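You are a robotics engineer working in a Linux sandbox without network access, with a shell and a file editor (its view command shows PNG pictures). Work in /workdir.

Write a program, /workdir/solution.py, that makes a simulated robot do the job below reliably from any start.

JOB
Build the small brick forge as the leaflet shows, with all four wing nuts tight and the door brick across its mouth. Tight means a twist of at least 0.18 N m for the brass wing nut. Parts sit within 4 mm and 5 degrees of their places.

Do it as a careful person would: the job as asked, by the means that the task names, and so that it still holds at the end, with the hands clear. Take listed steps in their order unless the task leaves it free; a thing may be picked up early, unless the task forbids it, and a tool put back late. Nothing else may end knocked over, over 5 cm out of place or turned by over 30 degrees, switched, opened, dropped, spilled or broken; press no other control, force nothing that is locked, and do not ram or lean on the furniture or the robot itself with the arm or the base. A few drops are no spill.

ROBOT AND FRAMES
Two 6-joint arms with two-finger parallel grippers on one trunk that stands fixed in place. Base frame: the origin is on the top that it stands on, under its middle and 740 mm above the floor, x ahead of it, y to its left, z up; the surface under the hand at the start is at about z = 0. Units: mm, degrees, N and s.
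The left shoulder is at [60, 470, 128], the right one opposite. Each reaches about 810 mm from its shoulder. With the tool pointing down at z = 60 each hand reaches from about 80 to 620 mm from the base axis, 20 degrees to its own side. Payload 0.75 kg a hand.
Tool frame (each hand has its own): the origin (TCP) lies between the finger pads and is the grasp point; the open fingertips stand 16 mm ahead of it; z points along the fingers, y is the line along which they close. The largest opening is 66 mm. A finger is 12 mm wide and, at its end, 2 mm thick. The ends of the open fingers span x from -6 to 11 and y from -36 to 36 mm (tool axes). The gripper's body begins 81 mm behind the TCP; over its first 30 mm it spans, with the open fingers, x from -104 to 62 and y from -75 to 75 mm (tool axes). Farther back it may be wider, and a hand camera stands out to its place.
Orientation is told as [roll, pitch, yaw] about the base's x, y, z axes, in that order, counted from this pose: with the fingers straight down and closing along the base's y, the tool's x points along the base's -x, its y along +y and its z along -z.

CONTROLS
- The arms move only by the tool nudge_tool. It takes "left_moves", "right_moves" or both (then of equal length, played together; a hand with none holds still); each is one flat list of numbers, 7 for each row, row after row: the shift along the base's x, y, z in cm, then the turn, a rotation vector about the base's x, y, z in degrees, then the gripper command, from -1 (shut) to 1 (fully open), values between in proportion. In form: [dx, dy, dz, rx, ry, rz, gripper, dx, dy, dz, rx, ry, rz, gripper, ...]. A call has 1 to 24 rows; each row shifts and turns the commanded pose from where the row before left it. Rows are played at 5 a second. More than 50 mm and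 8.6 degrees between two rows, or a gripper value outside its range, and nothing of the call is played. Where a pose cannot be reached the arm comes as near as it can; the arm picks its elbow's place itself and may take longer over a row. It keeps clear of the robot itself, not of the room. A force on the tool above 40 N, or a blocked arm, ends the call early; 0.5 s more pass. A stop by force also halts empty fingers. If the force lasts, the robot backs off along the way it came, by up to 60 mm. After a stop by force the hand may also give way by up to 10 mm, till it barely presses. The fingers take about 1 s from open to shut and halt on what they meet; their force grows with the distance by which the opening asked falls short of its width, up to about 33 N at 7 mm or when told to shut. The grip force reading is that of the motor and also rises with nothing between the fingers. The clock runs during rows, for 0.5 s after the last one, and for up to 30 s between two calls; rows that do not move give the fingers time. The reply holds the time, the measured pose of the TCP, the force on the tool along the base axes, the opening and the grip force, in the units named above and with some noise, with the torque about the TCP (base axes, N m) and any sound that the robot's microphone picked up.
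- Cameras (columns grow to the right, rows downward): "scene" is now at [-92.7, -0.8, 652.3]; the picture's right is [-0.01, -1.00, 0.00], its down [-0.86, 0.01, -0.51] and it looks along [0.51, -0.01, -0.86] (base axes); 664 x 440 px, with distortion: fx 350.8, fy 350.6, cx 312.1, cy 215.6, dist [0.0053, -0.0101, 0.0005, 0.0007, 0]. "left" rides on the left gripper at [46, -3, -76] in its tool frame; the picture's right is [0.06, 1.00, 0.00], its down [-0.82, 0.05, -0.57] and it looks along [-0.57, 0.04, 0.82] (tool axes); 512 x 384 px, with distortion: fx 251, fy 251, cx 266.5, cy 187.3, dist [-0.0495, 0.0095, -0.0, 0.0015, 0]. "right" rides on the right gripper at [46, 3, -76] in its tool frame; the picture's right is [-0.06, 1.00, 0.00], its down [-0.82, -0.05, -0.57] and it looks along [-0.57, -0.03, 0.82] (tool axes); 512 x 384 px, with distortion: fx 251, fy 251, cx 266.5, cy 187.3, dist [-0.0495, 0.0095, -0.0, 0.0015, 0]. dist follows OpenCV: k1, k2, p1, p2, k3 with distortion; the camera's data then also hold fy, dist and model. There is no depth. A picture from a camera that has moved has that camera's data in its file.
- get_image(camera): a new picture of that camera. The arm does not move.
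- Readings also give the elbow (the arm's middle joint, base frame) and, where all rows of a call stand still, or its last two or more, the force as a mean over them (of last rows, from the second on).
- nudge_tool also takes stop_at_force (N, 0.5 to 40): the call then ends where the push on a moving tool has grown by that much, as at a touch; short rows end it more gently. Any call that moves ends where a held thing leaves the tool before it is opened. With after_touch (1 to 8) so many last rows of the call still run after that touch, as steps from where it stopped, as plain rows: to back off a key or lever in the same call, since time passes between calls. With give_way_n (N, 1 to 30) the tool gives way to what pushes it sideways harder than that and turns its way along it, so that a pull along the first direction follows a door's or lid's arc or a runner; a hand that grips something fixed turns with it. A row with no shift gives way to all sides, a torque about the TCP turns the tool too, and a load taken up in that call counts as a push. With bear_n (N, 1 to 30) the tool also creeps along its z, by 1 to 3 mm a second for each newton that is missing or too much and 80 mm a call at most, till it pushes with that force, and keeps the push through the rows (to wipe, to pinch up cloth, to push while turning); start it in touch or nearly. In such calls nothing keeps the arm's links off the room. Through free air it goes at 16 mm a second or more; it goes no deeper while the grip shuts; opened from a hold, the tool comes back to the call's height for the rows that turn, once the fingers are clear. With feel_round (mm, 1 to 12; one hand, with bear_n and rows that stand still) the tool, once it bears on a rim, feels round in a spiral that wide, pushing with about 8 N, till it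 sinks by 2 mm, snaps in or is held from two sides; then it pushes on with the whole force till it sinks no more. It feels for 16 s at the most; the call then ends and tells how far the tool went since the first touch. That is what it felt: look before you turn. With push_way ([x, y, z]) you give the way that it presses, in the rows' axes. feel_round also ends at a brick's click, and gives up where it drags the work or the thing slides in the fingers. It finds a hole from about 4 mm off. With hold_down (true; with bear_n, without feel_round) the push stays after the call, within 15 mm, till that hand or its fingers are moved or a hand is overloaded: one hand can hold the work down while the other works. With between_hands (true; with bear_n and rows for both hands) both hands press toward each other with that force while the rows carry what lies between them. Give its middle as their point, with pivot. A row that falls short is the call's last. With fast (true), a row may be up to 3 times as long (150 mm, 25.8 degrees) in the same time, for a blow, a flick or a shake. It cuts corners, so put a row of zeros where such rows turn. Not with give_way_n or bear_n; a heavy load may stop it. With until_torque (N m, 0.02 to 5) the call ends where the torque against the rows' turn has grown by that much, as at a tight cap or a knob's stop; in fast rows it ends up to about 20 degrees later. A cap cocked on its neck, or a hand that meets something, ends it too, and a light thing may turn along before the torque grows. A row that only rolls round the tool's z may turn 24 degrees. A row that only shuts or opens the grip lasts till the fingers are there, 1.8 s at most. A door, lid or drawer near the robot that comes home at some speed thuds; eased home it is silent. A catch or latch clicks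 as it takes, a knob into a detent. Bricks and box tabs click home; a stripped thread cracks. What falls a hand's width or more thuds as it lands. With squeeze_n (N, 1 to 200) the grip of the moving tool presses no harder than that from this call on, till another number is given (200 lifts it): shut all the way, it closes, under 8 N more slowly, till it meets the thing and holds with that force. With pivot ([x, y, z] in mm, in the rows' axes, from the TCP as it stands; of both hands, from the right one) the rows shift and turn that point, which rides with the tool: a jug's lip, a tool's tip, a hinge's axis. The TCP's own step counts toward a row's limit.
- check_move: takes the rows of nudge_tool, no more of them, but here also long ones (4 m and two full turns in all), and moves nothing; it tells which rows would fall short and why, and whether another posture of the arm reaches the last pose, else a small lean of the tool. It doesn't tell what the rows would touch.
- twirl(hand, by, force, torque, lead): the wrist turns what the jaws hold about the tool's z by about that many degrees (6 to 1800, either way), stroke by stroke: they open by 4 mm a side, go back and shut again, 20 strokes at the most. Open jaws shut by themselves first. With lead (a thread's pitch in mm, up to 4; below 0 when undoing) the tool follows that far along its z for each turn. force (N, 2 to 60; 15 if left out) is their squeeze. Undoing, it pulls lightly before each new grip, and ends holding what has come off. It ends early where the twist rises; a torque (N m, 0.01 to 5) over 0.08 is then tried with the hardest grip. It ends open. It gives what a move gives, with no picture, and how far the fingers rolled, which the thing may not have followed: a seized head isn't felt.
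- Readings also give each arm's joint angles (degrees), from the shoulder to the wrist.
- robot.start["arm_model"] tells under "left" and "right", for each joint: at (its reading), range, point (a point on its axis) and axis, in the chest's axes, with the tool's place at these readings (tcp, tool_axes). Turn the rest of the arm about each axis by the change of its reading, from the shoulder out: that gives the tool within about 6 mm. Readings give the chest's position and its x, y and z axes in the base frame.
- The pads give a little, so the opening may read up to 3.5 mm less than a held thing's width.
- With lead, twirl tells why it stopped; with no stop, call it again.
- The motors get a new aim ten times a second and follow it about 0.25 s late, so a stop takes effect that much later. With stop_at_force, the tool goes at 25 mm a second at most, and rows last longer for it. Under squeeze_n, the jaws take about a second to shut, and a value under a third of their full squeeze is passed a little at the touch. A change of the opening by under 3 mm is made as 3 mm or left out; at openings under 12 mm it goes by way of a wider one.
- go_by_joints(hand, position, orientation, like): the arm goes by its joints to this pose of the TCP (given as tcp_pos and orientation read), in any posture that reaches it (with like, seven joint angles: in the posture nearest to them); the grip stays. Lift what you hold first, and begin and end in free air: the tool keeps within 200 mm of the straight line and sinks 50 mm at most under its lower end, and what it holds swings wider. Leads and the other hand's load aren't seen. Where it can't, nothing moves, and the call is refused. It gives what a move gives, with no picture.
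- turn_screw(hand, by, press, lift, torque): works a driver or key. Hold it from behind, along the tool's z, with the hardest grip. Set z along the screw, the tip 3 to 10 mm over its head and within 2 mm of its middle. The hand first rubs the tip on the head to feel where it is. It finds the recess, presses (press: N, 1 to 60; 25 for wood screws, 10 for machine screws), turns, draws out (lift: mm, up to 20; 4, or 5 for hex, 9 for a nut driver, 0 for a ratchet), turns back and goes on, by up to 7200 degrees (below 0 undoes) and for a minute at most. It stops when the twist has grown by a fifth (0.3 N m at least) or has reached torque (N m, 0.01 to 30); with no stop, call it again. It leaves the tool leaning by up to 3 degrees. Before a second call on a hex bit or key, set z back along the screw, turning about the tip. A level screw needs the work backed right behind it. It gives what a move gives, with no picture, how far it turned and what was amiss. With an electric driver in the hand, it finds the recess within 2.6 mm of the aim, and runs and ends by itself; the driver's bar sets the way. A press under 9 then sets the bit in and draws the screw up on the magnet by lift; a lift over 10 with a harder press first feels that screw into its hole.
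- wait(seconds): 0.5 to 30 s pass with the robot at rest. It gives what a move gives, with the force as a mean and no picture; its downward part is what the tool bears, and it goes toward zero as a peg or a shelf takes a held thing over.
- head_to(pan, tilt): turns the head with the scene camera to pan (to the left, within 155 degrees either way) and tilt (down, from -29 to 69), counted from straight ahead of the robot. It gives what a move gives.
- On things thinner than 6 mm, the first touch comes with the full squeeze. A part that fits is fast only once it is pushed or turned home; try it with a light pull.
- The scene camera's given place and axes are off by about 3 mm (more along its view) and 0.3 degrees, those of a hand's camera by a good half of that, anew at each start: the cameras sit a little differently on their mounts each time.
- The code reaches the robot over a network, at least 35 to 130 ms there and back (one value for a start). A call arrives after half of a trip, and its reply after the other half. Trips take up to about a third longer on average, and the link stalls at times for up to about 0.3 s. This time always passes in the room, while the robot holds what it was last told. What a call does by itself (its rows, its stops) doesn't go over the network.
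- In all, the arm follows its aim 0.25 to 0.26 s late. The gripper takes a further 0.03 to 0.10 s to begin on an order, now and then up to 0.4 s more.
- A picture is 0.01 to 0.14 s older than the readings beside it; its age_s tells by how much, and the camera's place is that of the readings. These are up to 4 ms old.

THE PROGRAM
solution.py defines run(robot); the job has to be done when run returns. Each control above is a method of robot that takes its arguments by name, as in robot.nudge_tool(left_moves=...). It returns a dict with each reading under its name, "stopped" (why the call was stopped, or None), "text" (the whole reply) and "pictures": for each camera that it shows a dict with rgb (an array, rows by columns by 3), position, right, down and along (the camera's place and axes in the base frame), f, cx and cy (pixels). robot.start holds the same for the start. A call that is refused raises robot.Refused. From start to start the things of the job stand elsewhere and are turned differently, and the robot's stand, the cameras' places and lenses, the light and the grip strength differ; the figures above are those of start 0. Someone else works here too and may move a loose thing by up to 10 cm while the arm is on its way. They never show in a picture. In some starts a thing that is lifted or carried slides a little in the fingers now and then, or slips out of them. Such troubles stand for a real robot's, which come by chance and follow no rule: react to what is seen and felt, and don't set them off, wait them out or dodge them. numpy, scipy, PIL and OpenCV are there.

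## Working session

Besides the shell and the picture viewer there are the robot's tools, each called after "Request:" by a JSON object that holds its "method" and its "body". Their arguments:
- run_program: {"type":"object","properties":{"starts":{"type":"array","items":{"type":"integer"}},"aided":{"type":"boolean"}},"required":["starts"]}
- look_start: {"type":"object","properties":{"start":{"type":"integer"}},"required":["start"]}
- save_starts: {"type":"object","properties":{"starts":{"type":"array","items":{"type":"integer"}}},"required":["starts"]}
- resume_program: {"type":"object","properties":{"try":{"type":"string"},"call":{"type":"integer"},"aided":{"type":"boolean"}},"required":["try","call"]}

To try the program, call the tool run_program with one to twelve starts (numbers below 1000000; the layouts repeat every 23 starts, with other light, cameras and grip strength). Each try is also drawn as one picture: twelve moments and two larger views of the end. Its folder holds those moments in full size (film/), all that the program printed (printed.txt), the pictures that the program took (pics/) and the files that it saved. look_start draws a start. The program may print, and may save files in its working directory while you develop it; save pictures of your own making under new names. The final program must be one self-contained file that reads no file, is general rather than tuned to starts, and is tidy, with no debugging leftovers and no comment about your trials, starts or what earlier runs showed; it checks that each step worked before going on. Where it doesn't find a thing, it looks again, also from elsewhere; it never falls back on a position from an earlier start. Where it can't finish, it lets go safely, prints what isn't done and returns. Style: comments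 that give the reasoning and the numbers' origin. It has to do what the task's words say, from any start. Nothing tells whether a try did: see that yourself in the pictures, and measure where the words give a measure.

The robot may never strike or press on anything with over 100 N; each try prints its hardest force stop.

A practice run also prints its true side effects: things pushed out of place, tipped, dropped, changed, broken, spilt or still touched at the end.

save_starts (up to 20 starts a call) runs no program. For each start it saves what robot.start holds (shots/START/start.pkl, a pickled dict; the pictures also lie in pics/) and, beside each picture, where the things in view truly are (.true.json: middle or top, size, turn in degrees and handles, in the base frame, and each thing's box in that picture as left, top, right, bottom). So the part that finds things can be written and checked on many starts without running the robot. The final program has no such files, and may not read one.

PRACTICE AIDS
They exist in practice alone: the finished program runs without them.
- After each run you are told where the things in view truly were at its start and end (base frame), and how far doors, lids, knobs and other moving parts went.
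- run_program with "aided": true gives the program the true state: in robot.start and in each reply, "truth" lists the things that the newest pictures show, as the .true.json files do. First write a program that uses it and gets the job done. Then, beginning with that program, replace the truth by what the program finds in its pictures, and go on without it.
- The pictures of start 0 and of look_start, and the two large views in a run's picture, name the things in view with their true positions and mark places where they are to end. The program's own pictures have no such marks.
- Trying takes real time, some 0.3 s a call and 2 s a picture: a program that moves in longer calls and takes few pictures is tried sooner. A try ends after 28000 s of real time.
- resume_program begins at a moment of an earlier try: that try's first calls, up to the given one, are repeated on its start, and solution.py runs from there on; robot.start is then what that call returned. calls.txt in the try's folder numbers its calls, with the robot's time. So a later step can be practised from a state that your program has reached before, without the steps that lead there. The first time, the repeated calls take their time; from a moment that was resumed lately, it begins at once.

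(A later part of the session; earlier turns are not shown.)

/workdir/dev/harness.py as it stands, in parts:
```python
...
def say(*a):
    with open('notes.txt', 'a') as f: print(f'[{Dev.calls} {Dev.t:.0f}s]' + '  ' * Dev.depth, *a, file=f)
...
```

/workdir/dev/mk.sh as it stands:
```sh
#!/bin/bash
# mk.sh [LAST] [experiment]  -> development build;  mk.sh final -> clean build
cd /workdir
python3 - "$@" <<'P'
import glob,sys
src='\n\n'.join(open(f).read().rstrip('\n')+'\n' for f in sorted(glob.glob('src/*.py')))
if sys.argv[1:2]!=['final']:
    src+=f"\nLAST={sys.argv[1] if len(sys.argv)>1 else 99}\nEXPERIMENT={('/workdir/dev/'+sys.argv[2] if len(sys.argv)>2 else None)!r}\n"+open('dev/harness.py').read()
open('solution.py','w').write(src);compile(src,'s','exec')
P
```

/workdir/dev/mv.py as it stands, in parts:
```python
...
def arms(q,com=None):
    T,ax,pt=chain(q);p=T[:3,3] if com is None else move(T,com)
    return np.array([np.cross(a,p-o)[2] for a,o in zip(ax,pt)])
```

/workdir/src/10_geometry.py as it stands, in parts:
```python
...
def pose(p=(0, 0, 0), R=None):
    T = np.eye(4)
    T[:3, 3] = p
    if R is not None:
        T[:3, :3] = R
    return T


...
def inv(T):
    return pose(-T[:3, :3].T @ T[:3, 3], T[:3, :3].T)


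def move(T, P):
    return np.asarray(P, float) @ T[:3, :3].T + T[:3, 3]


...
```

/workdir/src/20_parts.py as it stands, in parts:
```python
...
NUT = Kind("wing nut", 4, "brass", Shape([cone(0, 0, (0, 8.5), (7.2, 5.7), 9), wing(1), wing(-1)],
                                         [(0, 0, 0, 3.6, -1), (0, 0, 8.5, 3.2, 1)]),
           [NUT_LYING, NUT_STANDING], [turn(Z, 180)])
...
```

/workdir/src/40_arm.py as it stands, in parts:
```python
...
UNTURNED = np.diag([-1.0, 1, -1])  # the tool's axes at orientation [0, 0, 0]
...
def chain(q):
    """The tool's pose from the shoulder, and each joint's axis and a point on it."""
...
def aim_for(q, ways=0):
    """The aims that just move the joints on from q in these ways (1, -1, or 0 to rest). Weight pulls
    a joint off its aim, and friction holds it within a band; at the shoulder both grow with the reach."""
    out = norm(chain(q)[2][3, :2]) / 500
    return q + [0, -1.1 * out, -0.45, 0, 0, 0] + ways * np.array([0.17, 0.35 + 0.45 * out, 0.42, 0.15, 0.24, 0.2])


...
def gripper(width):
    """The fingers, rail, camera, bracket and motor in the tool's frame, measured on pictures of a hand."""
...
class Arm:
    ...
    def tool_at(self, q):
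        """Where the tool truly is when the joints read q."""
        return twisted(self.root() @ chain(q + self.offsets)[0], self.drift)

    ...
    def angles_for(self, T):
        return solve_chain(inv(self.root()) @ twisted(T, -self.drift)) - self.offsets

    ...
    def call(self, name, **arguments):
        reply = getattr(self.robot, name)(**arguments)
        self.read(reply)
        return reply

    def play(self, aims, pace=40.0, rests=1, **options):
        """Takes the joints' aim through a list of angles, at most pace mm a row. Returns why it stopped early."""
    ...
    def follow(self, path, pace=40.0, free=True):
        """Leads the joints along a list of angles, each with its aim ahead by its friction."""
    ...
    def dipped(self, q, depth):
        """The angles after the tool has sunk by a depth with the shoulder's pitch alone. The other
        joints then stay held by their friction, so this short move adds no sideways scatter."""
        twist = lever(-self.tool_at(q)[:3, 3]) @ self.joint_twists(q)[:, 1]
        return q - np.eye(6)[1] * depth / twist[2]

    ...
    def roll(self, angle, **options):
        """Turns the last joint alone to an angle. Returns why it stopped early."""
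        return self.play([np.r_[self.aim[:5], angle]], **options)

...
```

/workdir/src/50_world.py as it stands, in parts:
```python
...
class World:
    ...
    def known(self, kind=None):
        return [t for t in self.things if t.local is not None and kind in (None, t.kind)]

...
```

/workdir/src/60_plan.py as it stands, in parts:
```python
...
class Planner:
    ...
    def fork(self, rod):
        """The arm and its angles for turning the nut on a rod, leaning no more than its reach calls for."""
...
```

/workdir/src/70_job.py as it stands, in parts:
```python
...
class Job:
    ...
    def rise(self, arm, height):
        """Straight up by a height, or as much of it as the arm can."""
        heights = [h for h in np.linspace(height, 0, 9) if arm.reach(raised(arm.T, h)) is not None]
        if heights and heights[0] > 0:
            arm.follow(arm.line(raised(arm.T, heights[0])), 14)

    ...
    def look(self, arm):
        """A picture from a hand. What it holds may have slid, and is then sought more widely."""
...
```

```bash
cd /workdir; cut -c1-190 runs/022_start1/notes.txt | grep -v 'follow' | head -150
```

```text
[400 0s] resumed 0.19999999999998863 /workdir/tmp/ck/018_start1_400.pkl
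[400 0s] start tip [ 50.8  58.5 147. ] tilt 7.3 q6 25.5 e [-0.03  0.16 -0.97  0.13  0.23  0.04] tw 0.03 w 44.8 t 619.1
[400 0s] right [52.97 37.29 48.75 -1.91 89.43  0.  ]
[400 0s] lean 8.000000000000028 lift 6.948423413440917 [52.97 37.29 48.75 -1.91 89.43  0.  ]
[403 626s] settle [-0.4  0.3 -0.9  0.1  0.1 -0. ] -> [-0.42  0.3  -0.91  0.06  0.07 -0.02] 0 calls
[404 626s] TRUTH [([314.0, -90.0, 74.0], -90.0), ([386.0, -31.0, 154.0], -59.0)]
[405 628s] shut tip [ 52.8  59.4 143.4] tilt 8.0 q6 -66.3 e [ 0.05 -0.47  0.05 -0.02 -0.3   0.16] tw 0.01 w 17.0 t 627.7
[406 631s] stroke 0 False tip [ 55.   58.8 143.2] tilt 8.1 q6 89.8 e [ 0.19 -0.59  0.2   0.19 -0.22  0.2 ] tw 0.06 w 17.0 t 631.4
[408 636s] back tip [ 55.   58.8 151. ] tilt 9.0 q6 -129.8 e [-0.17 -1.54 -1.1   0.01  0.43 -0.42] tw -0.03 w 44.0 t 635.7
[411 639s] settle [-3.3  0.5 -2.  -0.1  0.2  0.7] -> [ 1.01  0.36 -0.29 -0.05 -0.88 -0.75] 3 calls
[412 640s] shut tip [ 50.5  59.1 142.7] tilt 7.6 q6 -131.1 e [-0.02 -0.17 -0.64  0.03  0.13 -0.06] tw -0.04 w 17.0 t 639.9
[413 644s] stroke 1 False tip [ 52.7  59.6 143.2] tilt 8.1 q6 89.4 e [ 0.09 -0.13 -0.66  0.12  0.61  0.58] tw 0.09 w 17.0 t 644.2
[415 649s] back tip [ 53.1  59.3 154.5] tilt 9.4 q6 -130.5 e [ 0.03 -1.6   0.26  0.02 -0.61 -0.06] tw -0.04 w 44.0 t 648.6
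[416 650s] settle [-1.4  0.  -5.4 -0.9 -0.2  0.4] -> [ 0.44  0.17 -0.94  0.03  0.34 -0.11] 1 calls
[417 651s] shut tip [ 51.2  59.4 143. ] tilt 8.0 q6 -130.5 e [-0.01 -0.48 -0.01  0.   -0.4  -0.05] tw -0.01 w 17.0 t 650.9
[418 653s]   !! nudge_tool stopped in row 6 (right hand): the torque grew by the amount asked; the commanded pose is now the measured one ['stopped in row 6 (right hand): the torque grew by 
[418 653s] stroke 2 True tip [ 53.5  54.7 143.3] tilt 7.4 q6 -41.5 e [ 0.   -1.16 -0.45  0.    0.    0.  ] tw 0.02 w 15.9 t 652.9
[419 654s] opening (0,) 12.6 31.1
[419 654s] squeezed tip [ 51.7  55.7 143.2] tilt 7.4 q6 -41.7 e [-0.12 -1.14 -0.5  -0.23 -0.02  0.17] tw 0.05 w 12.6 t 654.0
[420 654s] TRUTH [([314.0, -90.0, 74.0], -90.0), ([386.0, -31.0, 153.0], -66.0)]
[421 655s]   tight 0 tip [ 51.5  55.7 143.2] tilt 7.3 q6 -38.0 e [-0.16 -1.15 -0.47 -0.18 -0.09  0.43] tw 0.08 w 12.6 t 655.1
[422 656s]   tight 1 tip [ 51.2  55.7 143.2] tilt 7.4 q6 -34.0 e [-0.19 -1.06 -0.64 -0.17  0.02  0.49] tw 0.11 w 12.6 t 656.1
[423 657s]   tight 2 tip [ 50.7  55.8 143.3] tilt 7.3 q6 -29.8 e [-0.24 -1.1  -0.55 -0.16 -0.13  0.24] tw 0.06 w 12.6 t 657.1
[424 658s]   tight 3 tip [ 50.3  55.8 143.2] tilt 7.2 q6 -26.2 e [-0.25 -1.1  -0.56 -0.19 -0.17  0.62] tw 0.06 w 12.6 t 658.0
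[425 659s]   tight 4 tip [ 50.1  55.8 143.3] tilt 7.2 q6 -21.9 e [-0.27 -1.13 -0.49 -0.18 -0.28  0.4 ] tw 0.06 w 12.6 t 659.0
[426 660s]   tight 5 tip [ 49.9  55.9 143.2] tilt 7.2 q6 -18.0 e [-0.33 -1.11 -0.52 -0.09 -0.26  0.44] tw 0.07 w 12.6 t 660.0
[427 661s]   tight 6 tip [ 49.6  55.8 143.1] tilt 7.1 q6 -14.1 e [-0.35 -1.05 -0.65 -0.09 -0.22  0.52] tw 0.03 w 12.6 t 661.0
[428 662s]   tight 7 tip [ 49.4  56.  143.2] tilt 7.1 q6 -10.0 e [-0.35 -1.09 -0.55 -0.16 -0.3   0.42] tw 0.07 w 12.6 t 662.0
[429 663s]   tight 8 tip [ 49.2  56.1 143.1] tilt 7.1 q6 -5.9 e [-0.39 -1.06 -0.62 -0.13 -0.24  0.39] tw 0.08 w 12.6 t 662.9
[430 664s]   tight 9 tip [ 48.9  56.2 143.1] tilt 7.1 q6 -2.0 e [-0.4  -1.11 -0.54 -0.19 -0.35  0.49] tw 0.05 w 12.6 t 663.9
[431 665s]   tight 10 tip [ 48.5  56.5 143. ] tilt 7.1 q6 2.3 e [-0.51 -1.07 -0.63 -0.02 -0.26  0.17] tw 0.05 w 12.6 t 664.9
[432 666s]   tight 11 tip [ 48.2  56.6 142.9] tilt 7.1 q6 6.2 e [-0.49 -1.06 -0.66 -0.17 -0.27  0.3 ] tw 0.05 w 12.6 t 665.9
[433 667s]   tight 12 tip [ 48.1  56.8 142.9] tilt 7.0 q6 10.2 e [-0.54 -1.12 -0.55 -0.1  -0.35  0.26] tw 0.05 w 12.6 t 666.9
[434 668s]   tight 13 tip [ 47.7  56.6 142.9] tilt 7.1 q6 14.0 e [-0.5  -0.98 -0.82 -0.24 -0.18  0.5 ] tw 0.02 w 12.6 t 667.8
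[437 672s] back tip [ 50.   55.6 146.7] tilt 7.4 q6 -28.7 e [-0.13 -2.09  0.36 -0.07 -0.61  0.44] tw -0.04 w 44.4 t 671.6
[440 674s] settle [ 1.7  3.7  2.3  1.1 -0.6 -0.4] -> [ 0.09 -0.27 -2.6   0.14  0.12 -0.12] 3 calls
[441 674s] TRUTH [([314.0, -90.0, 74.0], -90.0), ([386.0, -31.0, 153.0], -116.0)]
[444 678s] shut tip [ 51.4  60.6 143.4] tilt 8.1 q6 -28.2 e [ 0.   -0.05 -0.74 -0.05  0.4  -0.01] tw -0.04 w 17.4 t 678.3
[445 681s] stroke 3 False tip [ 51.8  59.4 143.2] tilt 7.4 q6 89.8 e [-0.07 -0.7   0.45  0.43 -0.89  0.15] tw 0.02 w 17.0 t 680.8
[447 685s] back tip [ 52.2  58.8 159. ] tilt 8.2 q6 -130.3 e [ 0.11 -1.8   0.28  0.17 -0.48  0.16] tw -0.03 w 44.0 t 685.4
[448 686s] settle [ -0.6   0.6 -10.    1.2   0.5  -0.3] -> [-0.13  1.27 -1.89  1.26  0.17  1.69] 1 calls
[449 688s] shut tip [ 52.3  59.  142.7] tilt 7.0 q6 -128.3 e [ 0.04 -0.52 -0.   -0.11 -0.19  0.09] tw -0.02 w 17.0 t 687.8
[450 689s]   !! nudge_tool stopped in row 6 (right hand): the torque grew by the amount asked; the commanded pose is now the measured one ['stopped in row 6 (right hand): the torque grew by 
[450 689s] stroke 4 True tip [ 63.   49.9 143.6] tilt 7.5 q6 -52.3 e [ 0.   -1.17 -0.45  0.    0.    0.  ] tw 0.03 w 16.6 t 689.4
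[451 691s] opening (0,) 0.0 25.8
[451 691s] squeezed tip [ 63.   49.9 143.6] tilt 7.5 q6 -52.7 e [ 0.01 -1.14 -0.49 -0.03  0.04  0.41] tw 0.02 w 0.0 t 690.6
[452 691s] TRUTH [([314.0, -90.0, 74.0], -90.0), ([386.0, -31.0, 153.0], -156.0)]
[453 692s]   tight 0 tip [ 62.8  50.4 143.8] tilt 7.5 q6 -49.1 e [-0.02 -1.17 -0.43 -0.09  0.06  0.76] tw 0.04 w 0.0 t 691.7
[454 693s]   tight 1 tip [ 62.9  50.7 143.7] tilt 7.5 q6 -44.8 e [ 0.03 -1.18 -0.42 -0.22  0.11  0.48] tw -0.0 w 0.0 t 692.7
[455 694s]   tight 2 tip [ 62.8  50.9 143.7] tilt 7.6 q6 -40.7 e [-0.02 -1.2  -0.39 -0.14  0.11  0.42] tw 0.03 w 0.0 t 693.6
[456 695s]   tight 3 tip [ 62.4  50.7 143.7] tilt 7.5 q6 -36.8 e [-0.01 -1.22 -0.35 -0.22 -0.    0.51] tw 0.05 w 0.0 t 694.6
[457 696s]   tight 4 tip [ 62.4  50.3 143.3] tilt 7.4 q6 -32.7 e [-0.02 -1.23 -0.39 -0.13 -0.06  0.41] tw 0.01 w 0.0 t 695.6
[458 696s]   tight 5 tip [ 62.   51.  143.4] tilt 7.4 q6 -29.0 e [-0.04 -1.24 -0.36 -0.26 -0.03  0.66] tw 0.02 w 0.0 t 696.5
[459 698s]   tight 6 tip [ 62.4  51.1 143.4] tilt 7.5 q6 -24.8 e [-0.02 -1.24 -0.38 -0.24  0.09  0.47] tw 0.02 w 0.0 t 697.5
[460 698s]   tight 7 tip [ 62.6  51.3 143.4] tilt 7.5 q6 -20.9 e [-0.05 -1.26 -0.33 -0.18  0.1   0.53] tw 0.0 w 0.0 t 698.5
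[461 700s]   tight 8 tip [ 62.6  51.2 143.3] tilt 7.6 q6 -16.8 e [-0.05 -1.23 -0.42 -0.17  0.16  0.43] tw 0.01 w 0.0 t 699.5
[462 700s]   tight 9 tip [ 63.1  50.8 142.7] tilt 7.6 q6 -13.1 e [ 0.06 -1.19 -0.6  -0.28  0.33  0.72] tw 0.04 w 0.0 t 700.5
[463 701s]   tight 10 tip [ 63.3  50.5 142.6] tilt 7.5 q6 -8.7 e [ 0.03 -1.2  -0.6  -0.11  0.3   0.4 ] tw 0.02 w 0.0 t 701.4
[464 702s]   tight 11 tip [ 63.   50.3 142.8] tilt 7.5 q6 -4.7 e [ 0.03 -1.17 -0.61 -0.16  0.23  0.4 ] tw -0.0 w 0.0 t 702.4
[465 703s]   tight 12 tip [ 62.7  50.4 142.7] tilt 7.5 q6 -0.8 e [-0.02 -1.15 -0.64 -0.09  0.23  0.45] tw 0.02 w 0.0 t 703.4
[466 704s]   tight 13 tip [ 62.   51.  143.3] tilt 7.5 q6 3.2 e [-0.02 -1.17 -0.51 -0.31  0.12  0.46] tw 0.02 w 0.0 t 704.4
[469 708s] back tip [ 62.5  49.4 153.5] tilt 7.7 q6 -39.8 e [-1.86 -1.48  0.14 -0.81 -0.98 -0.28] tw 0.02 w 43.7 t 707.7
[472 711s] settle [-10.9   9.9  -4.5   1.2  -0.1   1.6] -> [ 5.88 -2.91  2.16  0.64 -0.9  -0.6 ] 3 calls
[475 714s] shut tip [ 51.9  58.4 146.1] tilt 7.0 q6 -40.3 e [-0.03 -0.13 -0.06  0.05 -0.38 -0.01] tw 0.01 w 30.7 t 714.3
[476 716s]   !! nudge_tool stopped in row 6 (right hand): the torque grew by the amount asked; the commanded pose is now the measured one ['stopped in row 6 (right hand): the torque grew by 
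[476 716s] stroke 5 True tip [ 50.8  60.  143.3] tilt 7.0 q6 25.3 e [ 0.   -1.17 -0.45  0.    0.    0.  ] tw -0.12 w 29.6 t 716.3
[477 717s] opening (0,) 29.6 32.9
[477 717s] squeezed tip [ 50.9  59.9 143.3] tilt 7.0 q6 25.1 e [ 0.02 -1.16 -0.48 -0.01  0.02  0.22] tw -0.05 w 29.6 t 717.3
[478 717s] TRUTH [([313.0, -90.0, 74.0], -90.0), ([386.0, -31.0, 152.0], 120.0)]
[479 718s]   tight 0 tip [ 50.8  59.9 143.2] tilt 7.0 q6 27.9 e [ 0.01 -1.14 -0.52 -0.02  0.04  1.42] tw 0.07 w 29.6 t 718.4
[480 719s]   tight 1 tip [ 50.8  60.  143.5] tilt 7.1 q6 31.9 e [-0.01 -1.06 -0.63  0.02  0.17  1.41] tw 0.1 w 29.6 t 719.4
[481 720s]   tight 2 tip [ 50.8  60.2 143.5] tilt 7.1 q6 36.0 e [-0.02 -1.06 -0.63  0.03  0.2   1.31] tw 0.11 w 29.6 t 720.4
[482 721s]   tight 3 tip [ 50.8  60.2 143.6] tilt 7.1 q6 39.8 e [ 0.01 -1.09 -0.56 -0.04  0.12  1.54] tw 0.06 w 29.6 t 721.4
[483 722s]   tight 4 tip [ 50.8  60.3 143.6] tilt 7.1 q6 43.9 e [-0.01 -1.05 -0.63 -0.    0.22  1.43] tw 0.11 w 29.6 t 722.3
[484 723s]   tight 5 tip [ 50.9  60.3 143.6] tilt 7.2 q6 48.0 e [-0.03 -0.97 -0.78  0.06  0.36  1.32] tw 0.11 w 29.6 t 723.3
[485 724s]   tight 6 tip [ 50.9  60.4 143.6] tilt 7.2 q6 52.1 e [-0.04 -0.97 -0.78  0.05  0.38  1.22] tw 0.11 w 29.6 t 724.3
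[486 726s]   tight 7 tip [ 50.9  60.6 143.7] tilt 7.3 q6 55.7 e [ 0.01 -0.96 -0.79 -0.1   0.45  1.58] tw 0.05 w 29.6 t 725.5
[487 726s]   tight 8 tip [ 51.   60.6 143.8] tilt 7.3 q6 59.8 e [-0.02 -0.98 -0.72 -0.02  0.39  1.46] tw 0.1 w 29.6 t 726.5
[488 728s]   tight 9 tip [ 50.9  61.  143.7] tilt 7.3 q6 63.7 e [ 0.01 -1.09 -0.55 -0.17  0.32  1.58] tw 0.1 w 29.6 t 727.5
[489 729s]   tight 10 tip [ 50.8  60.9 143.7] tilt 7.3 q6 67.8 e [-0.02 -1.03 -0.65 -0.07  0.37  1.45] tw 0.11 w 29.6 t 728.6
[490 730s]   tight 11 tip [ 50.9  60.9 143.7] tilt 7.3 q6 71.7 e [ 0.07 -1.03 -0.67 -0.3   0.41  1.63] tw 0.12 w 29.6 t 729.6
[491 730s]   tight 12 tip [ 51.1  61.1 143.7] tilt 7.3 q6 75.9 e [-0.02 -1.03 -0.65 -0.06  0.46  1.36] tw 0.11 w 29.6 t 730.5
[492 732s]   tight 13 tip [ 51.1  61.1 143.7] tilt 7.3 q6 80.1 e [-0.   -1.04 -0.67 -0.12  0.47  1.17] tw 0.03 w 29.6 t 731.7
[495 737s] back tip [ 49.6  60.8 150. ] tilt 7.8 q6 -143.0 e [-0.18 -2.09  0.29  0.01 -0.7   0.04] tw -0.03 w 43.7 t 736.9
[496 738s] settle [ 2.  -1.4 -1.   0.4 -1.1 -0.1] -> [ 0.69 -0.02 -1.82  0.66 -0.68 -0.08] 1 calls
[497 738s] TRUTH [([313.0, -90.0, 74.0], -90.0), ([386.0, -31.0, 152.0], 69.0)]
[498 739s] shut tip [ 50.8  60.7 142.6] tilt 6.7 q6 -143.1 e [-0.17 -0.74  0.39  0.21 -0.56  0.11] tw 0.01 w 16.6 t 739.1
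[499 743s] stroke 6 False tip [ 53.9  58.7 142.9] tilt 6.9 q6 89.3 e [ 0.21 -0.67  0.31  0.21 -0.41  0.72] tw 0.09 w 17.0 t 742.7
[501 747s] back tip [ 54.3  58.  160.9] tilt 7.8 q6 -130.4 e [-0.27 -1.39  0.79  0.4  -1.2  -0.32] tw -0.02 w 44.0 t 747.0
[503 749s] settle [ -2.6   1.3 -11.8   1.   -0.3   0.5] -> [ 0.13 -0.96  1.65  1.28 -0.74  0.52] 2 calls
[504 750s] shut tip [ 51.9  60.7 142.6] tilt 6.6 q6 -130.0 e [ 0.01 -0.62  0.16  0.02 -0.43 -0.01] tw 0.01 w 17.4 t 750.2
[505 752s]   !! nudge_tool stopped in row 6 (right hand): the torque grew by the amount asked; the commanded pose is now the measured one ['stopped in row 6 (right hand): the torque grew by 
[505 752s] stroke 7 True tip [ 62.   49.9 143.2] tilt 6.1 q6 -49.6 e [ 0.   -1.18 -0.45  0.    0.    0.  ] tw -0.02 w 17.0 t 752.0
[506 753s] opening (0,) 0.0 24.8
[506 753s] squeezed tip [ 61.6  50.1 146.2] tilt 6.1 q6 -49.5 e [-0.02 -1.18  0.14 -0.07 -0.52 -0.11] tw 0.02 w 0.0 t 753.2
[507 753s] TRUTH [([313.0, -90.0, 74.0], -90.0), ([386.0, -31.0, 152.0], -168.0)]
[508 754s]   tight 0 tip [ 61.8  50.7 144.3] tilt 6.3 q6 -45.7 e [ 0.03 -1.07 -0.45 -0.26  0.14  0.09] tw 0.01 w 0.0 t 754.2
[509 755s]   tight 1 tip [ 61.9  50.5 143.2] tilt 6.2 q6 -41.6 e [ 0.   -1.11 -0.57 -0.13  0.21 -0.03] tw 0.01 w 0.0 t 755.2
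[510 756s]   tight 2 tip [ 62.   50.7 142.2] tilt 6.2 q6 -37.9 e [ 0.07 -1.23 -0.55 -0.29  0.25  0.21] tw 0.03 w 0.0 t 756.2
[511 757s]   tight 3 tip [ 62.4  50.5 142.2] tilt 6.3 q6 -33.6 e [ 0.07 -1.07 -0.85 -0.18  0.54 -0.  ] tw 0.03 w 0.0 t 757.1
[512 758s]   tight 4 tip [ 61.8  50.5 142.4] tilt 6.1 q6 -29.6 e [ 0.04 -1.19 -0.58 -0.21  0.2  -0.03] tw 0.03 w 0.0 t 758.1
[513 759s]   tight 5 tip [ 61.6  50.6 142.4] tilt 6.2 q6 -25.7 e [-0.02 -1.15 -0.65 -0.12  0.25  0.01] tw 0.0 w 0.0 t 759.1
[514 760s]   tight 6 tip [ 61.5  51.4 142.8] tilt 6.4 q6 -21.6 e [-0.01 -1.1  -0.69 -0.31  0.46 -0.01] tw 0.04 w 0.0 t 760.1
[515 761s]   tight 7 tip [ 62.3  50.9 142.8] tilt 6.4 q6 -17.5 e [-0.02 -1.15 -0.59 -0.04  0.38 -0.1 ] tw 0.01 w 0.0 t 761.0
[516 762s]   tight 8 tip [ 62.   50.9 142.7] tilt 6.2 q6 -13.5 e [-0.04 -1.24 -0.43 -0.06  0.18 -0.11] tw 0.04 w 0.0 t 762.0
[517 763s]   tight 9 tip [ 62.2  50.9 142.8] tilt 6.3 q6 -9.8 e [ 0.04 -1.19 -0.52 -0.23  0.3   0.15] tw 0.04 w 0.0 t 763.0
[518 764s]   tight 10 tip [ 62.4  50.5 142.7] tilt 6.2 q6 -5.8 e [ 0.1  -1.25 -0.41 -0.25  0.16  0.12] tw 0.01 w 0.0 t 764.0
[519 765s]   tight 11 tip [ 62.3  50.4 142.8] tilt 6.2 q6 -1.9 e [ 0.11 -1.16 -0.57 -0.28  0.26  0.22] tw 0.06 w 0.0 t 765.0
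[520 766s]   tight 12 tip [ 61.6  50.5 142.3] tilt 6.2 q6 2.1 e [ 0.01 -1.09 -0.77 -0.18  0.34  0.22] tw 0.07 w 0.0 t 765.9
[521 767s]   tight 13 tip [ 60.8  50.6 142.7] tilt 6.1 q6 5.9 e [-0.06 -1.01 -0.84 -0.2   0.29  0.46] tw 0.07 w 0.0 t 766.9
[524 770s] back tip [ 63.8  48.5 152.8] tilt 6.5 q6 -36.6 e [-1.51 -1.84  1.93 -1.23 -1.76 -0.5 ] tw 0.02 w 44.4 t 770.3
[527 773s] settle [-12.2  10.8  -3.8   1.6  -1.6   2.2] -> [ 6.5  -3.92  3.35  1.63 -1.61 -0.25] 3 calls
[530 777s] shut tip [ 51.5  59.4 145.5] tilt 6.4 q6 -36.8 e [ 0.01 -0.05 -0.33 -0.02 -0.17  0.02] tw 0.0 w 31.1 t 776.7
[531 779s]   !! nudge_tool stopped in row 6 (right hand): the torque grew by the amount asked; the commanded pose is now the measured one ['stopped in row 6 (right hand): the torque grew by 
[531 779s] stroke 8 True tip [ 50.7  60.2 143.3] tilt 6.0 q6 44.4 e [ 0.   -1.18 -0.45  0.    0.    0.  ] tw -0.12 w 30.0 t 778.9
[532 780s] opening (0,) 30.0 32.7
[532 780s] squeezed tip [ 50.8  60.2 143.3] tilt 6.0 q6 44.1 e [ 0.01 -1.18 -0.44 -0.01  0.01  0.31] tw -0.08 w 30.0 t 779.9
[533 780s] TRUTH [([313.0, -90.0, 74.0], -90.0), ([386.0, -31.0, 151.0], 93.0)]
[534 781s]   tight 0 tip [ 50.7  60.1 143.2] tilt 6.1 q6 47.0 e [-0.04 -1.13 -0.56  0.12  0.08  1.37] tw 0.1 w 30.0 t 780.9
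[535 782s]   tight 1 tip [ 50.8  60.2 143.3] tilt 6.1 q6 50.5 e [-0.07 -1.13 -0.54  0.22  0.1   1.85] tw 0.18 w 30.0 t 781.9
[536 783s]   tight 2 tip [ 50.9  60.2 143.4] tilt 6.1 q6 54.5 e [-0.09 -1.25 -0.32  0.27 -0.06  1.85] tw 0.16 w 30.0 t 782.9
[537 784s]   tight 3 tip [ 50.9  60.3 143.4] tilt 6.0 q6 58.5 e [-0.07 -1.29 -0.24  0.2  -0.11  1.88] tw 0.19 w 30.0 t 783.9
[538 785s]   tight 4 tip [ 51.   60.4 143.5] tilt 6.0 q6 62.4 e [-0.09 -1.37 -0.07  0.27 -0.22  1.98] tw 0.13 w 30.0 t 784.9
[539 786s]   tight 5 tip [ 51.   60.4 143.5] tilt 6.0 q6 66.5 e [-0.08 -1.36 -0.1   0.23 -0.19  1.9 ] tw 0.16 w 30.0 t 785.8
[540 787s]   tight 6 tip [ 51.1  60.4 143.5] tilt 6.0 q6 70.5 e [-0.07 -1.45  0.06  0.23 -0.32  1.91] tw 0.14 w 30.0 t 786.8
[541 788s]   tight 7 tip [ 51.1  60.4 143.5] tilt 6.0 q6 74.5 e [-0.06 -1.38 -0.05  0.22 -0.22  1.92] tw 0.18 w 30.0 t 787.8
[542 789s]   tight 8 tip [ 51.1  60.3 143.4] tilt 6.0 q6 78.5 e [-0.07 -1.4  -0.05  0.24 -0.25  1.93] tw 0.14 w 30.0 t 788.8
[543 790s]   tight 9 tip [ 51.2  60.4 143.4] tilt 6.0 q6 82.5 e [-0.04 -1.38 -0.08  0.17 -0.18  1.85] tw 0.14 w 30.0 t 789.7
[544 791s]   tight 10 tip [ 51.3  60.6 143.3] tilt 6.0 q6 86.8 e [-0.03 -1.5   0.12  0.14 -0.3   1.56] tw 0.13 w 30.0 t 790.7
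[545 792s]   tight 11 tip [ 51.2  60.5 143.1] tilt 6.0 q6 90.9 e [ 0.02 -1.42 -0.06  0.01 -0.2   1.5 ] tw 0.14 w 30.0 t 791.7
[546 793s]   tight 12 tip [ 51.3  60.6 143.1] tilt 6.0 q6 94.7 e [ 0.03 -1.43 -0.03 -0.02 -0.18  1.7 ] tw 0.08 w 30.0 t 792.7
[547 794s]   tight 13 tip [ 51.1  60.5 143. ] tilt 5.9 q6 98.6 e [ 0.04 -1.45 -0.01 -0.04 -0.25  1.81] tw 0.1 w 30.0 t 793.6
[550 799s] back tip [ 50.5  61.1 148.7] tilt 6.8 q6 -124.0 e [-0.2  -1.56 -1.59 -0.23  0.87 -0.24] tw -0.01 w 43.7 t 798.8
[552 801s] settle [ 1.1 -1.8  0.3  1.6 -1.  -0. ] -> [ 0.06 -1.12  2.58  1.56 -0.34  0.15] 2 calls
[553 801s] TRUTH [([313.0, -90.0, 74.0], -90.0), ([386.0, -31.0, 151.0], 42.0)]
[554 802s] shut tip [ 52.1  60.1 142.6] tilt 6.5 q6 -124.0 e [ 0.11 -0.75  0.41 -0.09 -0.77  0.19] tw -0.0 w 15.5 t 802.2
[555 804s]   !! nudge_tool stopped in row 5 (right hand): the torque grew by the amount asked; the commanded pose is now the measured one ['stopped in row 5 (right hand): the torque grew by 
[555 804s] stroke 9 True tip [ 51.1  60.  143. ] tilt 6.3 q6 -62.3 e [ 0.   -1.18 -0.45  0.    0.    0.  ] tw -0.03 w 15.2 t 804.1
[556 805s] opening (0,) 12.6 33.0
[556 805s] squeezed tip [ 50.6  59.7 143. ] tilt 6.1 q6 -62.5 e [-0.02 -1.28 -0.27 -0.01 -0.3   0.18] tw 0.06 w 12.6 t 805.3
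[557 805s] TRUTH [([313.0, -90.0, 74.0], -90.0), ([386.0, -31.0, 151.0], -48.0)]
[558 806s]   tight 0 tip [ 50.6  59.6 142.9] tilt 6.3 q6 -58.9 e [-0.01 -1.03 -0.73 -0.01  0.08  0.57] tw 0.02 w 12.6 t 806.4
[559 807s]   tight 1 tip [ 50.6  59.7 142.9] tilt 6.2 q6 -54.8 e [-0.   -1.08 -0.64 -0.06  0.01  0.48] tw 0.07 w 12.6 t 807.4
[560 808s]   tight 2 tip [ 50.6  59.7 142.9] tilt 6.3 q6 -50.9 e [-0.03 -1.05 -0.69  0.03  0.06  0.54] tw 0.03 w 12.6 t 808.4
[561 809s]   tight 3 tip [ 50.6  59.7 142.9] tilt 6.2 q6 -47.1 e [-0.04 -1.1  -0.61  0.05 -0.01  0.83] tw 0.03 w 12.6 t 809.4
[562 810s]   tight 4 tip [ 50.7  59.8 143. ] tilt 6.2 q6 -43.0 e [-0.03 -1.12 -0.54  0.04 -0.03  0.73] tw 0.08 w 12.6 t 810.4
[563 811s]   tight 5 tip [ 50.7  59.7 143. ] tilt 6.2 q6 -39.1 e [ 0.   -1.12 -0.54 -0.05 -0.05  0.75] tw 0.06 w 12.6 t 811.4
[564 812s]   tight 6 tip [ 50.7  59.7 143. ] tilt 6.3 q6 -35.0 e [-0.   -1.05 -0.67 -0.04  0.07  0.73] tw 0.08 w 12.9 t 812.3
[565 813s]   tight 7 tip [ 50.6  59.6 142.9] tilt 6.3 q6 -30.9 e [ 0.01 -0.98 -0.81 -0.09  0.15  0.63] tw 0.07 w 12.9 t 813.3
[566 814s]   tight 8 tip [ 50.7  59.7 143. ] tilt 6.3 q6 -27.0 e [ 0.06 -1.04 -0.69 -0.21  0.08  0.67] tw 0.04 w 12.9 t 814.3
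```

```bash
cd /workdir; cut -c1-170 runs/022_start1/notes.txt | grep -v ' tight' | sed -n '5,32p;36,48p'; grep -n "50[0-4] " runs/022_start1/notes.txt | cut -c1-170
```

```text
[401 621s] follow 3 14  lag [-0.1  1.2 -2.1] at [387.  -34.2 194.9] q3 35 F [-9.4, -13.4, -7.2] w 44.8
[403 626s] follow 2 10  lag [-0.4  0.3 -0.9] at [388.5 -33.4 165.7] q3 48 F [-5.8, -7.7, -1.4] w 44.8
[403 626s] settle [-0.4  0.3 -0.9  0.1  0.1 -0. ] -> [-0.42  0.3  -0.91  0.06  0.07 -0.02] 0 calls
[404 626s] TRUTH [([314.0, -90.0, 74.0], -90.0), ([386.0, -31.0, 154.0], -59.0)]
[405 628s] follow 1 9.0 contact lag [-0.7 -0.2 -1.4] at [389.5 -32.9 159.2] q3 48 F [-8.7, -12.0, -0.5] w 17.0
[405 628s] shut tip [ 52.8  59.4 143.4] tilt 8.0 q6 -66.3 e [ 0.05 -0.47  0.05 -0.02 -0.3   0.16] tw 0.01 w 17.0 t 627.7
[406 631s] stroke 0 False tip [ 55.   58.8 143.2] tilt 8.1 q6 89.8 e [ 0.19 -0.59  0.2   0.19 -0.22  0.2 ] tw 0.06 w 17.0 t 631.4
[407 633s] follow 1 9.0  lag [-0.6 -0.3  2.4] at [392.  -33.5 163.6] q3 48 F [1.6, 2.2, -3.3] w 44.0
[408 636s] back tip [ 55.   58.8 151. ] tilt 9.0 q6 -129.8 e [-0.17 -1.54 -1.1   0.01  0.43 -0.42] tw -0.03 w 44.0 t 635.7
[411 639s] settle [-3.3  0.5 -2.  -0.1  0.2  0.7] -> [ 1.01  0.36 -0.29 -0.05 -0.88 -0.75] 3 calls
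[412 640s] follow 1 9.0 contact lag [ 0.2  0.1 -0.7] at [387.4 -33.3 158.5] q3 48 F [-4.0, -5.7, 1.6] w 17.0
[412 640s] shut tip [ 50.5  59.1 142.7] tilt 7.6 q6 -131.1 e [-0.02 -0.17 -0.64  0.03  0.13 -0.06] tw -0.04 w 17.0 t 639.9
[413 644s] stroke 1 False tip [ 52.7  59.6 143.2] tilt 8.1 q6 89.4 e [ 0.09 -0.13 -0.66  0.12  0.61  0.58] tw 0.09 w 17.0 t 644.2
[414 646s] follow 1 9.0  lag [-0.2 -0.8  1.4] at [389.5 -32.5 164.6] q3 49 F [7.5, 10.3, 0.9] w 44.0
[415 649s] back tip [ 53.1  59.3 154.5] tilt 9.4 q6 -130.5 e [ 0.03 -1.6   0.26  0.02 -0.61 -0.06] tw -0.04 w 44.0 t 648.6
[416 650s] settle [-1.4  0.  -5.4 -0.9 -0.2  0.4] -> [ 0.44  0.17 -0.94  0.03  0.34 -0.11] 1 calls
[417 651s] follow 1 9.0 contact lag [ 0.  -0.1 -0.9] at [387.8 -32.9 158.8] q3 49 F [-9.2, -12.6, -2.2] w 17.0
[417 651s] shut tip [ 51.2  59.4 143. ] tilt 8.0 q6 -130.5 e [-0.01 -0.48 -0.01  0.   -0.4  -0.05] tw -0.01 w 17.0 t 650.9
[418 653s]   !! nudge_tool stopped in row 6 (right hand): the torque grew by the amount asked; the commanded pose is now the measured one ['stopped in row 6 (right hand):
[418 653s] stroke 2 True tip [ 53.5  54.7 143.3] tilt 7.4 q6 -41.5 e [ 0.   -1.16 -0.45  0.    0.    0.  ] tw 0.02 w 15.9 t 652.9
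[419 654s] opening (0,) 12.6 31.1
[419 654s] squeezed tip [ 51.7  55.7 143.2] tilt 7.4 q6 -41.7 e [-0.12 -1.14 -0.5  -0.23 -0.02  0.17] tw 0.05 w 12.6 t 654.0
[420 654s] TRUTH [([314.0, -90.0, 74.0], -90.0), ([386.0, -31.0, 153.0], -66.0)]
[436 670s] follow 1 9.0  lag [-2.4  0.7  4.4] at [386.9 -36.7 161.4] q3 49 F [3.2, 3.4, -3.0] w 44.4
[437 672s] back tip [ 50.   55.6 146.7] tilt 7.4 q6 -28.7 e [-0.13 -2.09  0.36 -0.07 -0.61  0.44] tw -0.04 w 44.4 t 671.6
[440 674s] settle [ 1.7  3.7  2.3  1.1 -0.6 -0.4] -> [ 0.09 -0.27 -2.6   0.14  0.12 -0.12] 3 calls
[441 674s] TRUTH [([314.0, -90.0, 74.0], -90.0), ([386.0, -31.0, 153.0], -116.0)]
[442 676s] follow 1 9.0 contact lag [ 0.2 -0.1 -4. ] at [388.1 -32.3 161.8] q3 48 F [-3.0, -4.5, -0.2] w 17.4
[445 681s] stroke 3 False tip [ 51.8  59.4 143.2] tilt 7.4 q6 89.8 e [-0.07 -0.7   0.45  0.43 -0.89  0.15] tw 0.02 w 17.0 t 680.8
[446 682s] follow 1 9.0  lag [ 0.5  0.5 -0.7] at [387.7 -33.6 166.7] q3 46 F [1.6, 1.1, -4.0] w 44.0
[447 685s] back tip [ 52.2  58.8 159. ] tilt 8.2 q6 -130.3 e [ 0.11 -1.8   0.28  0.17 -0.48  0.16] tw -0.03 w 44.0 t 685.4
[448 686s] settle [ -0.6   0.6 -10.    1.2   0.5  -0.3] -> [-0.13  1.27 -1.89  1.26  0.17  1.69] 1 calls
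[449 688s] follow 1 9.0 contact lag [-0.4 -0.6 -0.7] at [388.9 -33.  158.6] q3 46 F [-9.1, -12.5, 5.1] w 17.0
[449 688s] shut tip [ 52.3  59.  142.7] tilt 7.0 q6 -128.3 e [ 0.04 -0.52 -0.   -0.11 -0.19  0.09] tw -0.02 w 17.0 t 687.8
[450 689s]   !! nudge_tool stopped in row 6 (right hand): the torque grew by the amount asked; the commanded pose is now the measured one ['stopped in row 6 (right hand):
[450 689s] stroke 4 True tip [ 63.   49.9 143.6] tilt 7.5 q6 -52.3 e [ 0.   -1.17 -0.45  0.    0.    0.  ] tw 0.03 w 16.6 t 689.4
[451 691s] opening (0,) 0.0 25.8
[451 691s] squeezed tip [ 63.   49.9 143.6] tilt 7.5 q6 -52.7 e [ 0.01 -1.14 -0.49 -0.03  0.04  0.41] tw 0.02 w 0.0 t 690.6
[452 691s] TRUTH [([314.0, -90.0, 74.0], -90.0), ([386.0, -31.0, 153.0], -156.0)]
[468 706s] follow 1 9.0  lag [-16.   12.4   6.5] at [414.4 -53.9 159.6] q3 47 F [8.9, 4.7, -3.4] w 43.3
[469 708s] back tip [ 62.5  49.4 153.5] tilt 7.7 q6 -39.8 e [-1.86 -1.48  0.14 -0.81 -0.98 -0.28] tw 0.02 w 43.7 t 707.7
108:[500 744s] follow 1 9.0  lag [ 0.5 -1.1  1.8] at [390.  -32.7 163.9] q3 45 F [0.7, 1.9, -4.2] w 44.0
109:[501 747s] back tip [ 54.3  58.  160.9] tilt 7.8 q6 -130.4 e [-0.27 -1.39  0.79  0.4  -1.2  -0.32] tw -0.02 w 44.0 t 747.0
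110:[503 749s] settle [ -2.6   1.3 -11.8   1.   -0.3   0.5] -> [ 0.13 -0.96  1.65  1.28 -0.74  0.52] 2 calls
111:[504 750s] follow 1 9.0 contact lag [-0.3 -0.3 -0.6] at [388.7 -31.3 158.5] q3 45 F [-6.2, -9.2, 1.1] w 17.4
112:[504 750s] shut tip [ 51.9  60.7 142.6] tilt 6.6 q6 -130.0 e [ 0.01 -0.62  0.16  0.02 -0.43 -0.01] tw 0.01 w 17.4 t 750.2
```

```bash
cd /workdir; cat > dev/e2.py <<'E'
def experiment(job):
    w=job.world;arm=w.arms[1];nut=[n for n in w.known(NUT) if n.T[2,3]>100][0]
    rod=move(w.base.T,(51,59,0))
    def st(tag):
        r=arm.reply;say(tag,'tip',move(inv(w.base.T),move(arm.T,(0,0,16))).round(1),'q',arm.q.round(2),'e',(arm.aim-arm.q).round(2),'w',arm.width,'t',r['time_s'])
    def gbj(aim):
        G=pose(arm.shoulder)@chain(aim)[0]
        try:
            arm.call('go_by_joints',hand='right',position=[float(v) for v in G[:3,3]],orientation=[float(v) for v in Rotation.from_matrix(G[:3,:3]@UNTURNED).as_euler('xyz',degrees=True)]);arm.aim=aim.copy()
        except Exception as e: say('refused',e)
    arm,q=job.plan.fork(rod)
    job.rise(arm,30)
    up=arm.dipped(q,-25);dn=arm.dipped(q,-12)
    for k in range(4):
        up[5]=dn[5]=-130
        gbj(aim_for(up,np.array([0,-1,0,0,0,0])));st('up')
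        gbj(aim_for(dn,np.array([0,1,0,0,0,0])));st('dn')
        arm.roll(90);st('roll')
    for k in range(4):
        gbj(aim_for(up,np.array([0,-1,0,0,0,0])));st('up')
        arm.play([aim_for(dn,np.array([0,1,0,0,0,0]))]);st('dn rows')
        dn[5]=90;gbj(aim_for(dn,np.array([0,1,0,0,0,0])));st('roll gbj');dn[5]=-130
    for d in (0.3,0.3,0.3,-0.6,-0.3,-0.3):
        gbj(arm.aim+[d,0,0,0,0,0]);st('small q1')
    for d in (0.3,0.3,0.3,-0.6,-0.3,-0.3,-0.3,-.3):
        gbj(arm.aim+[0,0,d,0,0,0]);st('small q3')
    # touch
    for q6 in (-130,-40,50):
        up[5]=q6;arm.opening=17
        gbj(aim_for(up,np.array([0,-1,0,0,0,0])))
        off=pose(move(w.base.T,(51,20,0))-rod)
        T=off@arm.tool_at(np.r_[q[:5],q6]);qq=arm.angles_for(T)
        arm.follow([arm.dipped(qq,-25)]);job.look(arm);st('over')
        qq=arm.angles_for(T);arm.follow([arm.dipped(qq,-4)],10)
        for j in range(5):
            arm.play([arm.aim+[0,0.25,0,0,0,0]]);st('touch');say('   lowest',move(inv(w.base.T)@arm.T,gripper(17).corners)[:,2].min().round(1))
        arm.follow([arm.dipped(qq,-30)])
E
dev/mk.sh 99 e2.py
```

```text
(no output)
```

Request:
{"method": "resume_program", "body": {"try": "018_start1", "call": 400}}

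```text
start 1: the program ran to its end; ended at 729 s after 69 calls; force stops 0; side effects: none; picture: runs/023_start1/film.png
truly, at the start (base frame, mm): forge base middle [313.0, -90.0, 74.0], turned -90.0 degrees; wall brick middle [292.0, 51.0, 16.0], turned -84.0 degrees; wall brick middle [173.0, 172.0, 16.0], turned -100.0 degrees; wall brick middle [128.0, -27.0, 16.0], turned -153.0 degrees; wall brick middle [293.0, 355.0, 16.0], turned 126.0 degrees; short brick middle [492.0, 8.0, 16.0], turned 36.0 degrees; roof brick middle [62.0, -184.0, 16.0], turned -156.0 degrees; clamp strap middle [265.0, -434.0, 15.0], turned -8.0 degrees; short brick middle [485.0, 214.0, 16.0], turned -145.0 degrees; roof brick middle [585.0, -432.0, 16.0], turned -19.0 degrees; clamp strap middle [257.0, -490.0, 15.0], turned -8.0 degrees; burner brick middle [368.0, -300.0, 28.0], turned -141.0 degrees; gas burner middle [421.0, 131.0, 74.0], turned -130.0 degrees; door brick middle [497.0, -162.0, 37.0], turned 90.0 degrees; brass wing nut middle [397.0, -540.0, 5.0], turned 104.0 degrees; brass wing nut middle [407.0, -640.0, 5.0], turned -79.0 degrees
truly, at the end (base frame, mm): forge base middle [314.0, -90.0, 74.0], turned -90.0 degrees; wall brick middle [336.0, -30.0, 54.0], turned 90.0 degrees; wall brick middle [336.0, -31.0, 86.0], turned 90.0 degrees; wall brick middle [335.0, -150.0, 54.0], turned 90.0 degrees; wall brick middle [334.0, -150.0, 86.0], turned 90.0 degrees; short brick middle [392.0, -91.0, 54.0], turned 90.0 degrees; roof brick middle [385.0, -91.0, 118.0], turned 90.0 degrees; clamp strap middle [386.0, -89.0, 137.0], turned 90.0 degrees; short brick middle [392.0, -93.0, 86.0], turned -90.0 degrees; roof brick middle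 [285.0, -90.0, 118.0], turned 90.0 degrees; clamp strap middle [285.0, -89.0, 137.0], turned 90.0 degrees; burner brick middle [368.0, -300.0, 28.0], turned -141.0 degrees; gas burner middle [421.0, 131.0, 74.0], turned -130.0 degrees; door brick middle [497.0, -162.0, 37.0], turned 90.0 degrees; brass wing nut middle [397.0, -540.0, 5.0], turned 104.0 degrees; brass wing nut middle [407.0, -640.0, 5.0], turned -79.0 degrees
calls 469 time 729.3 cpu 1 done 10 troubles 0
```

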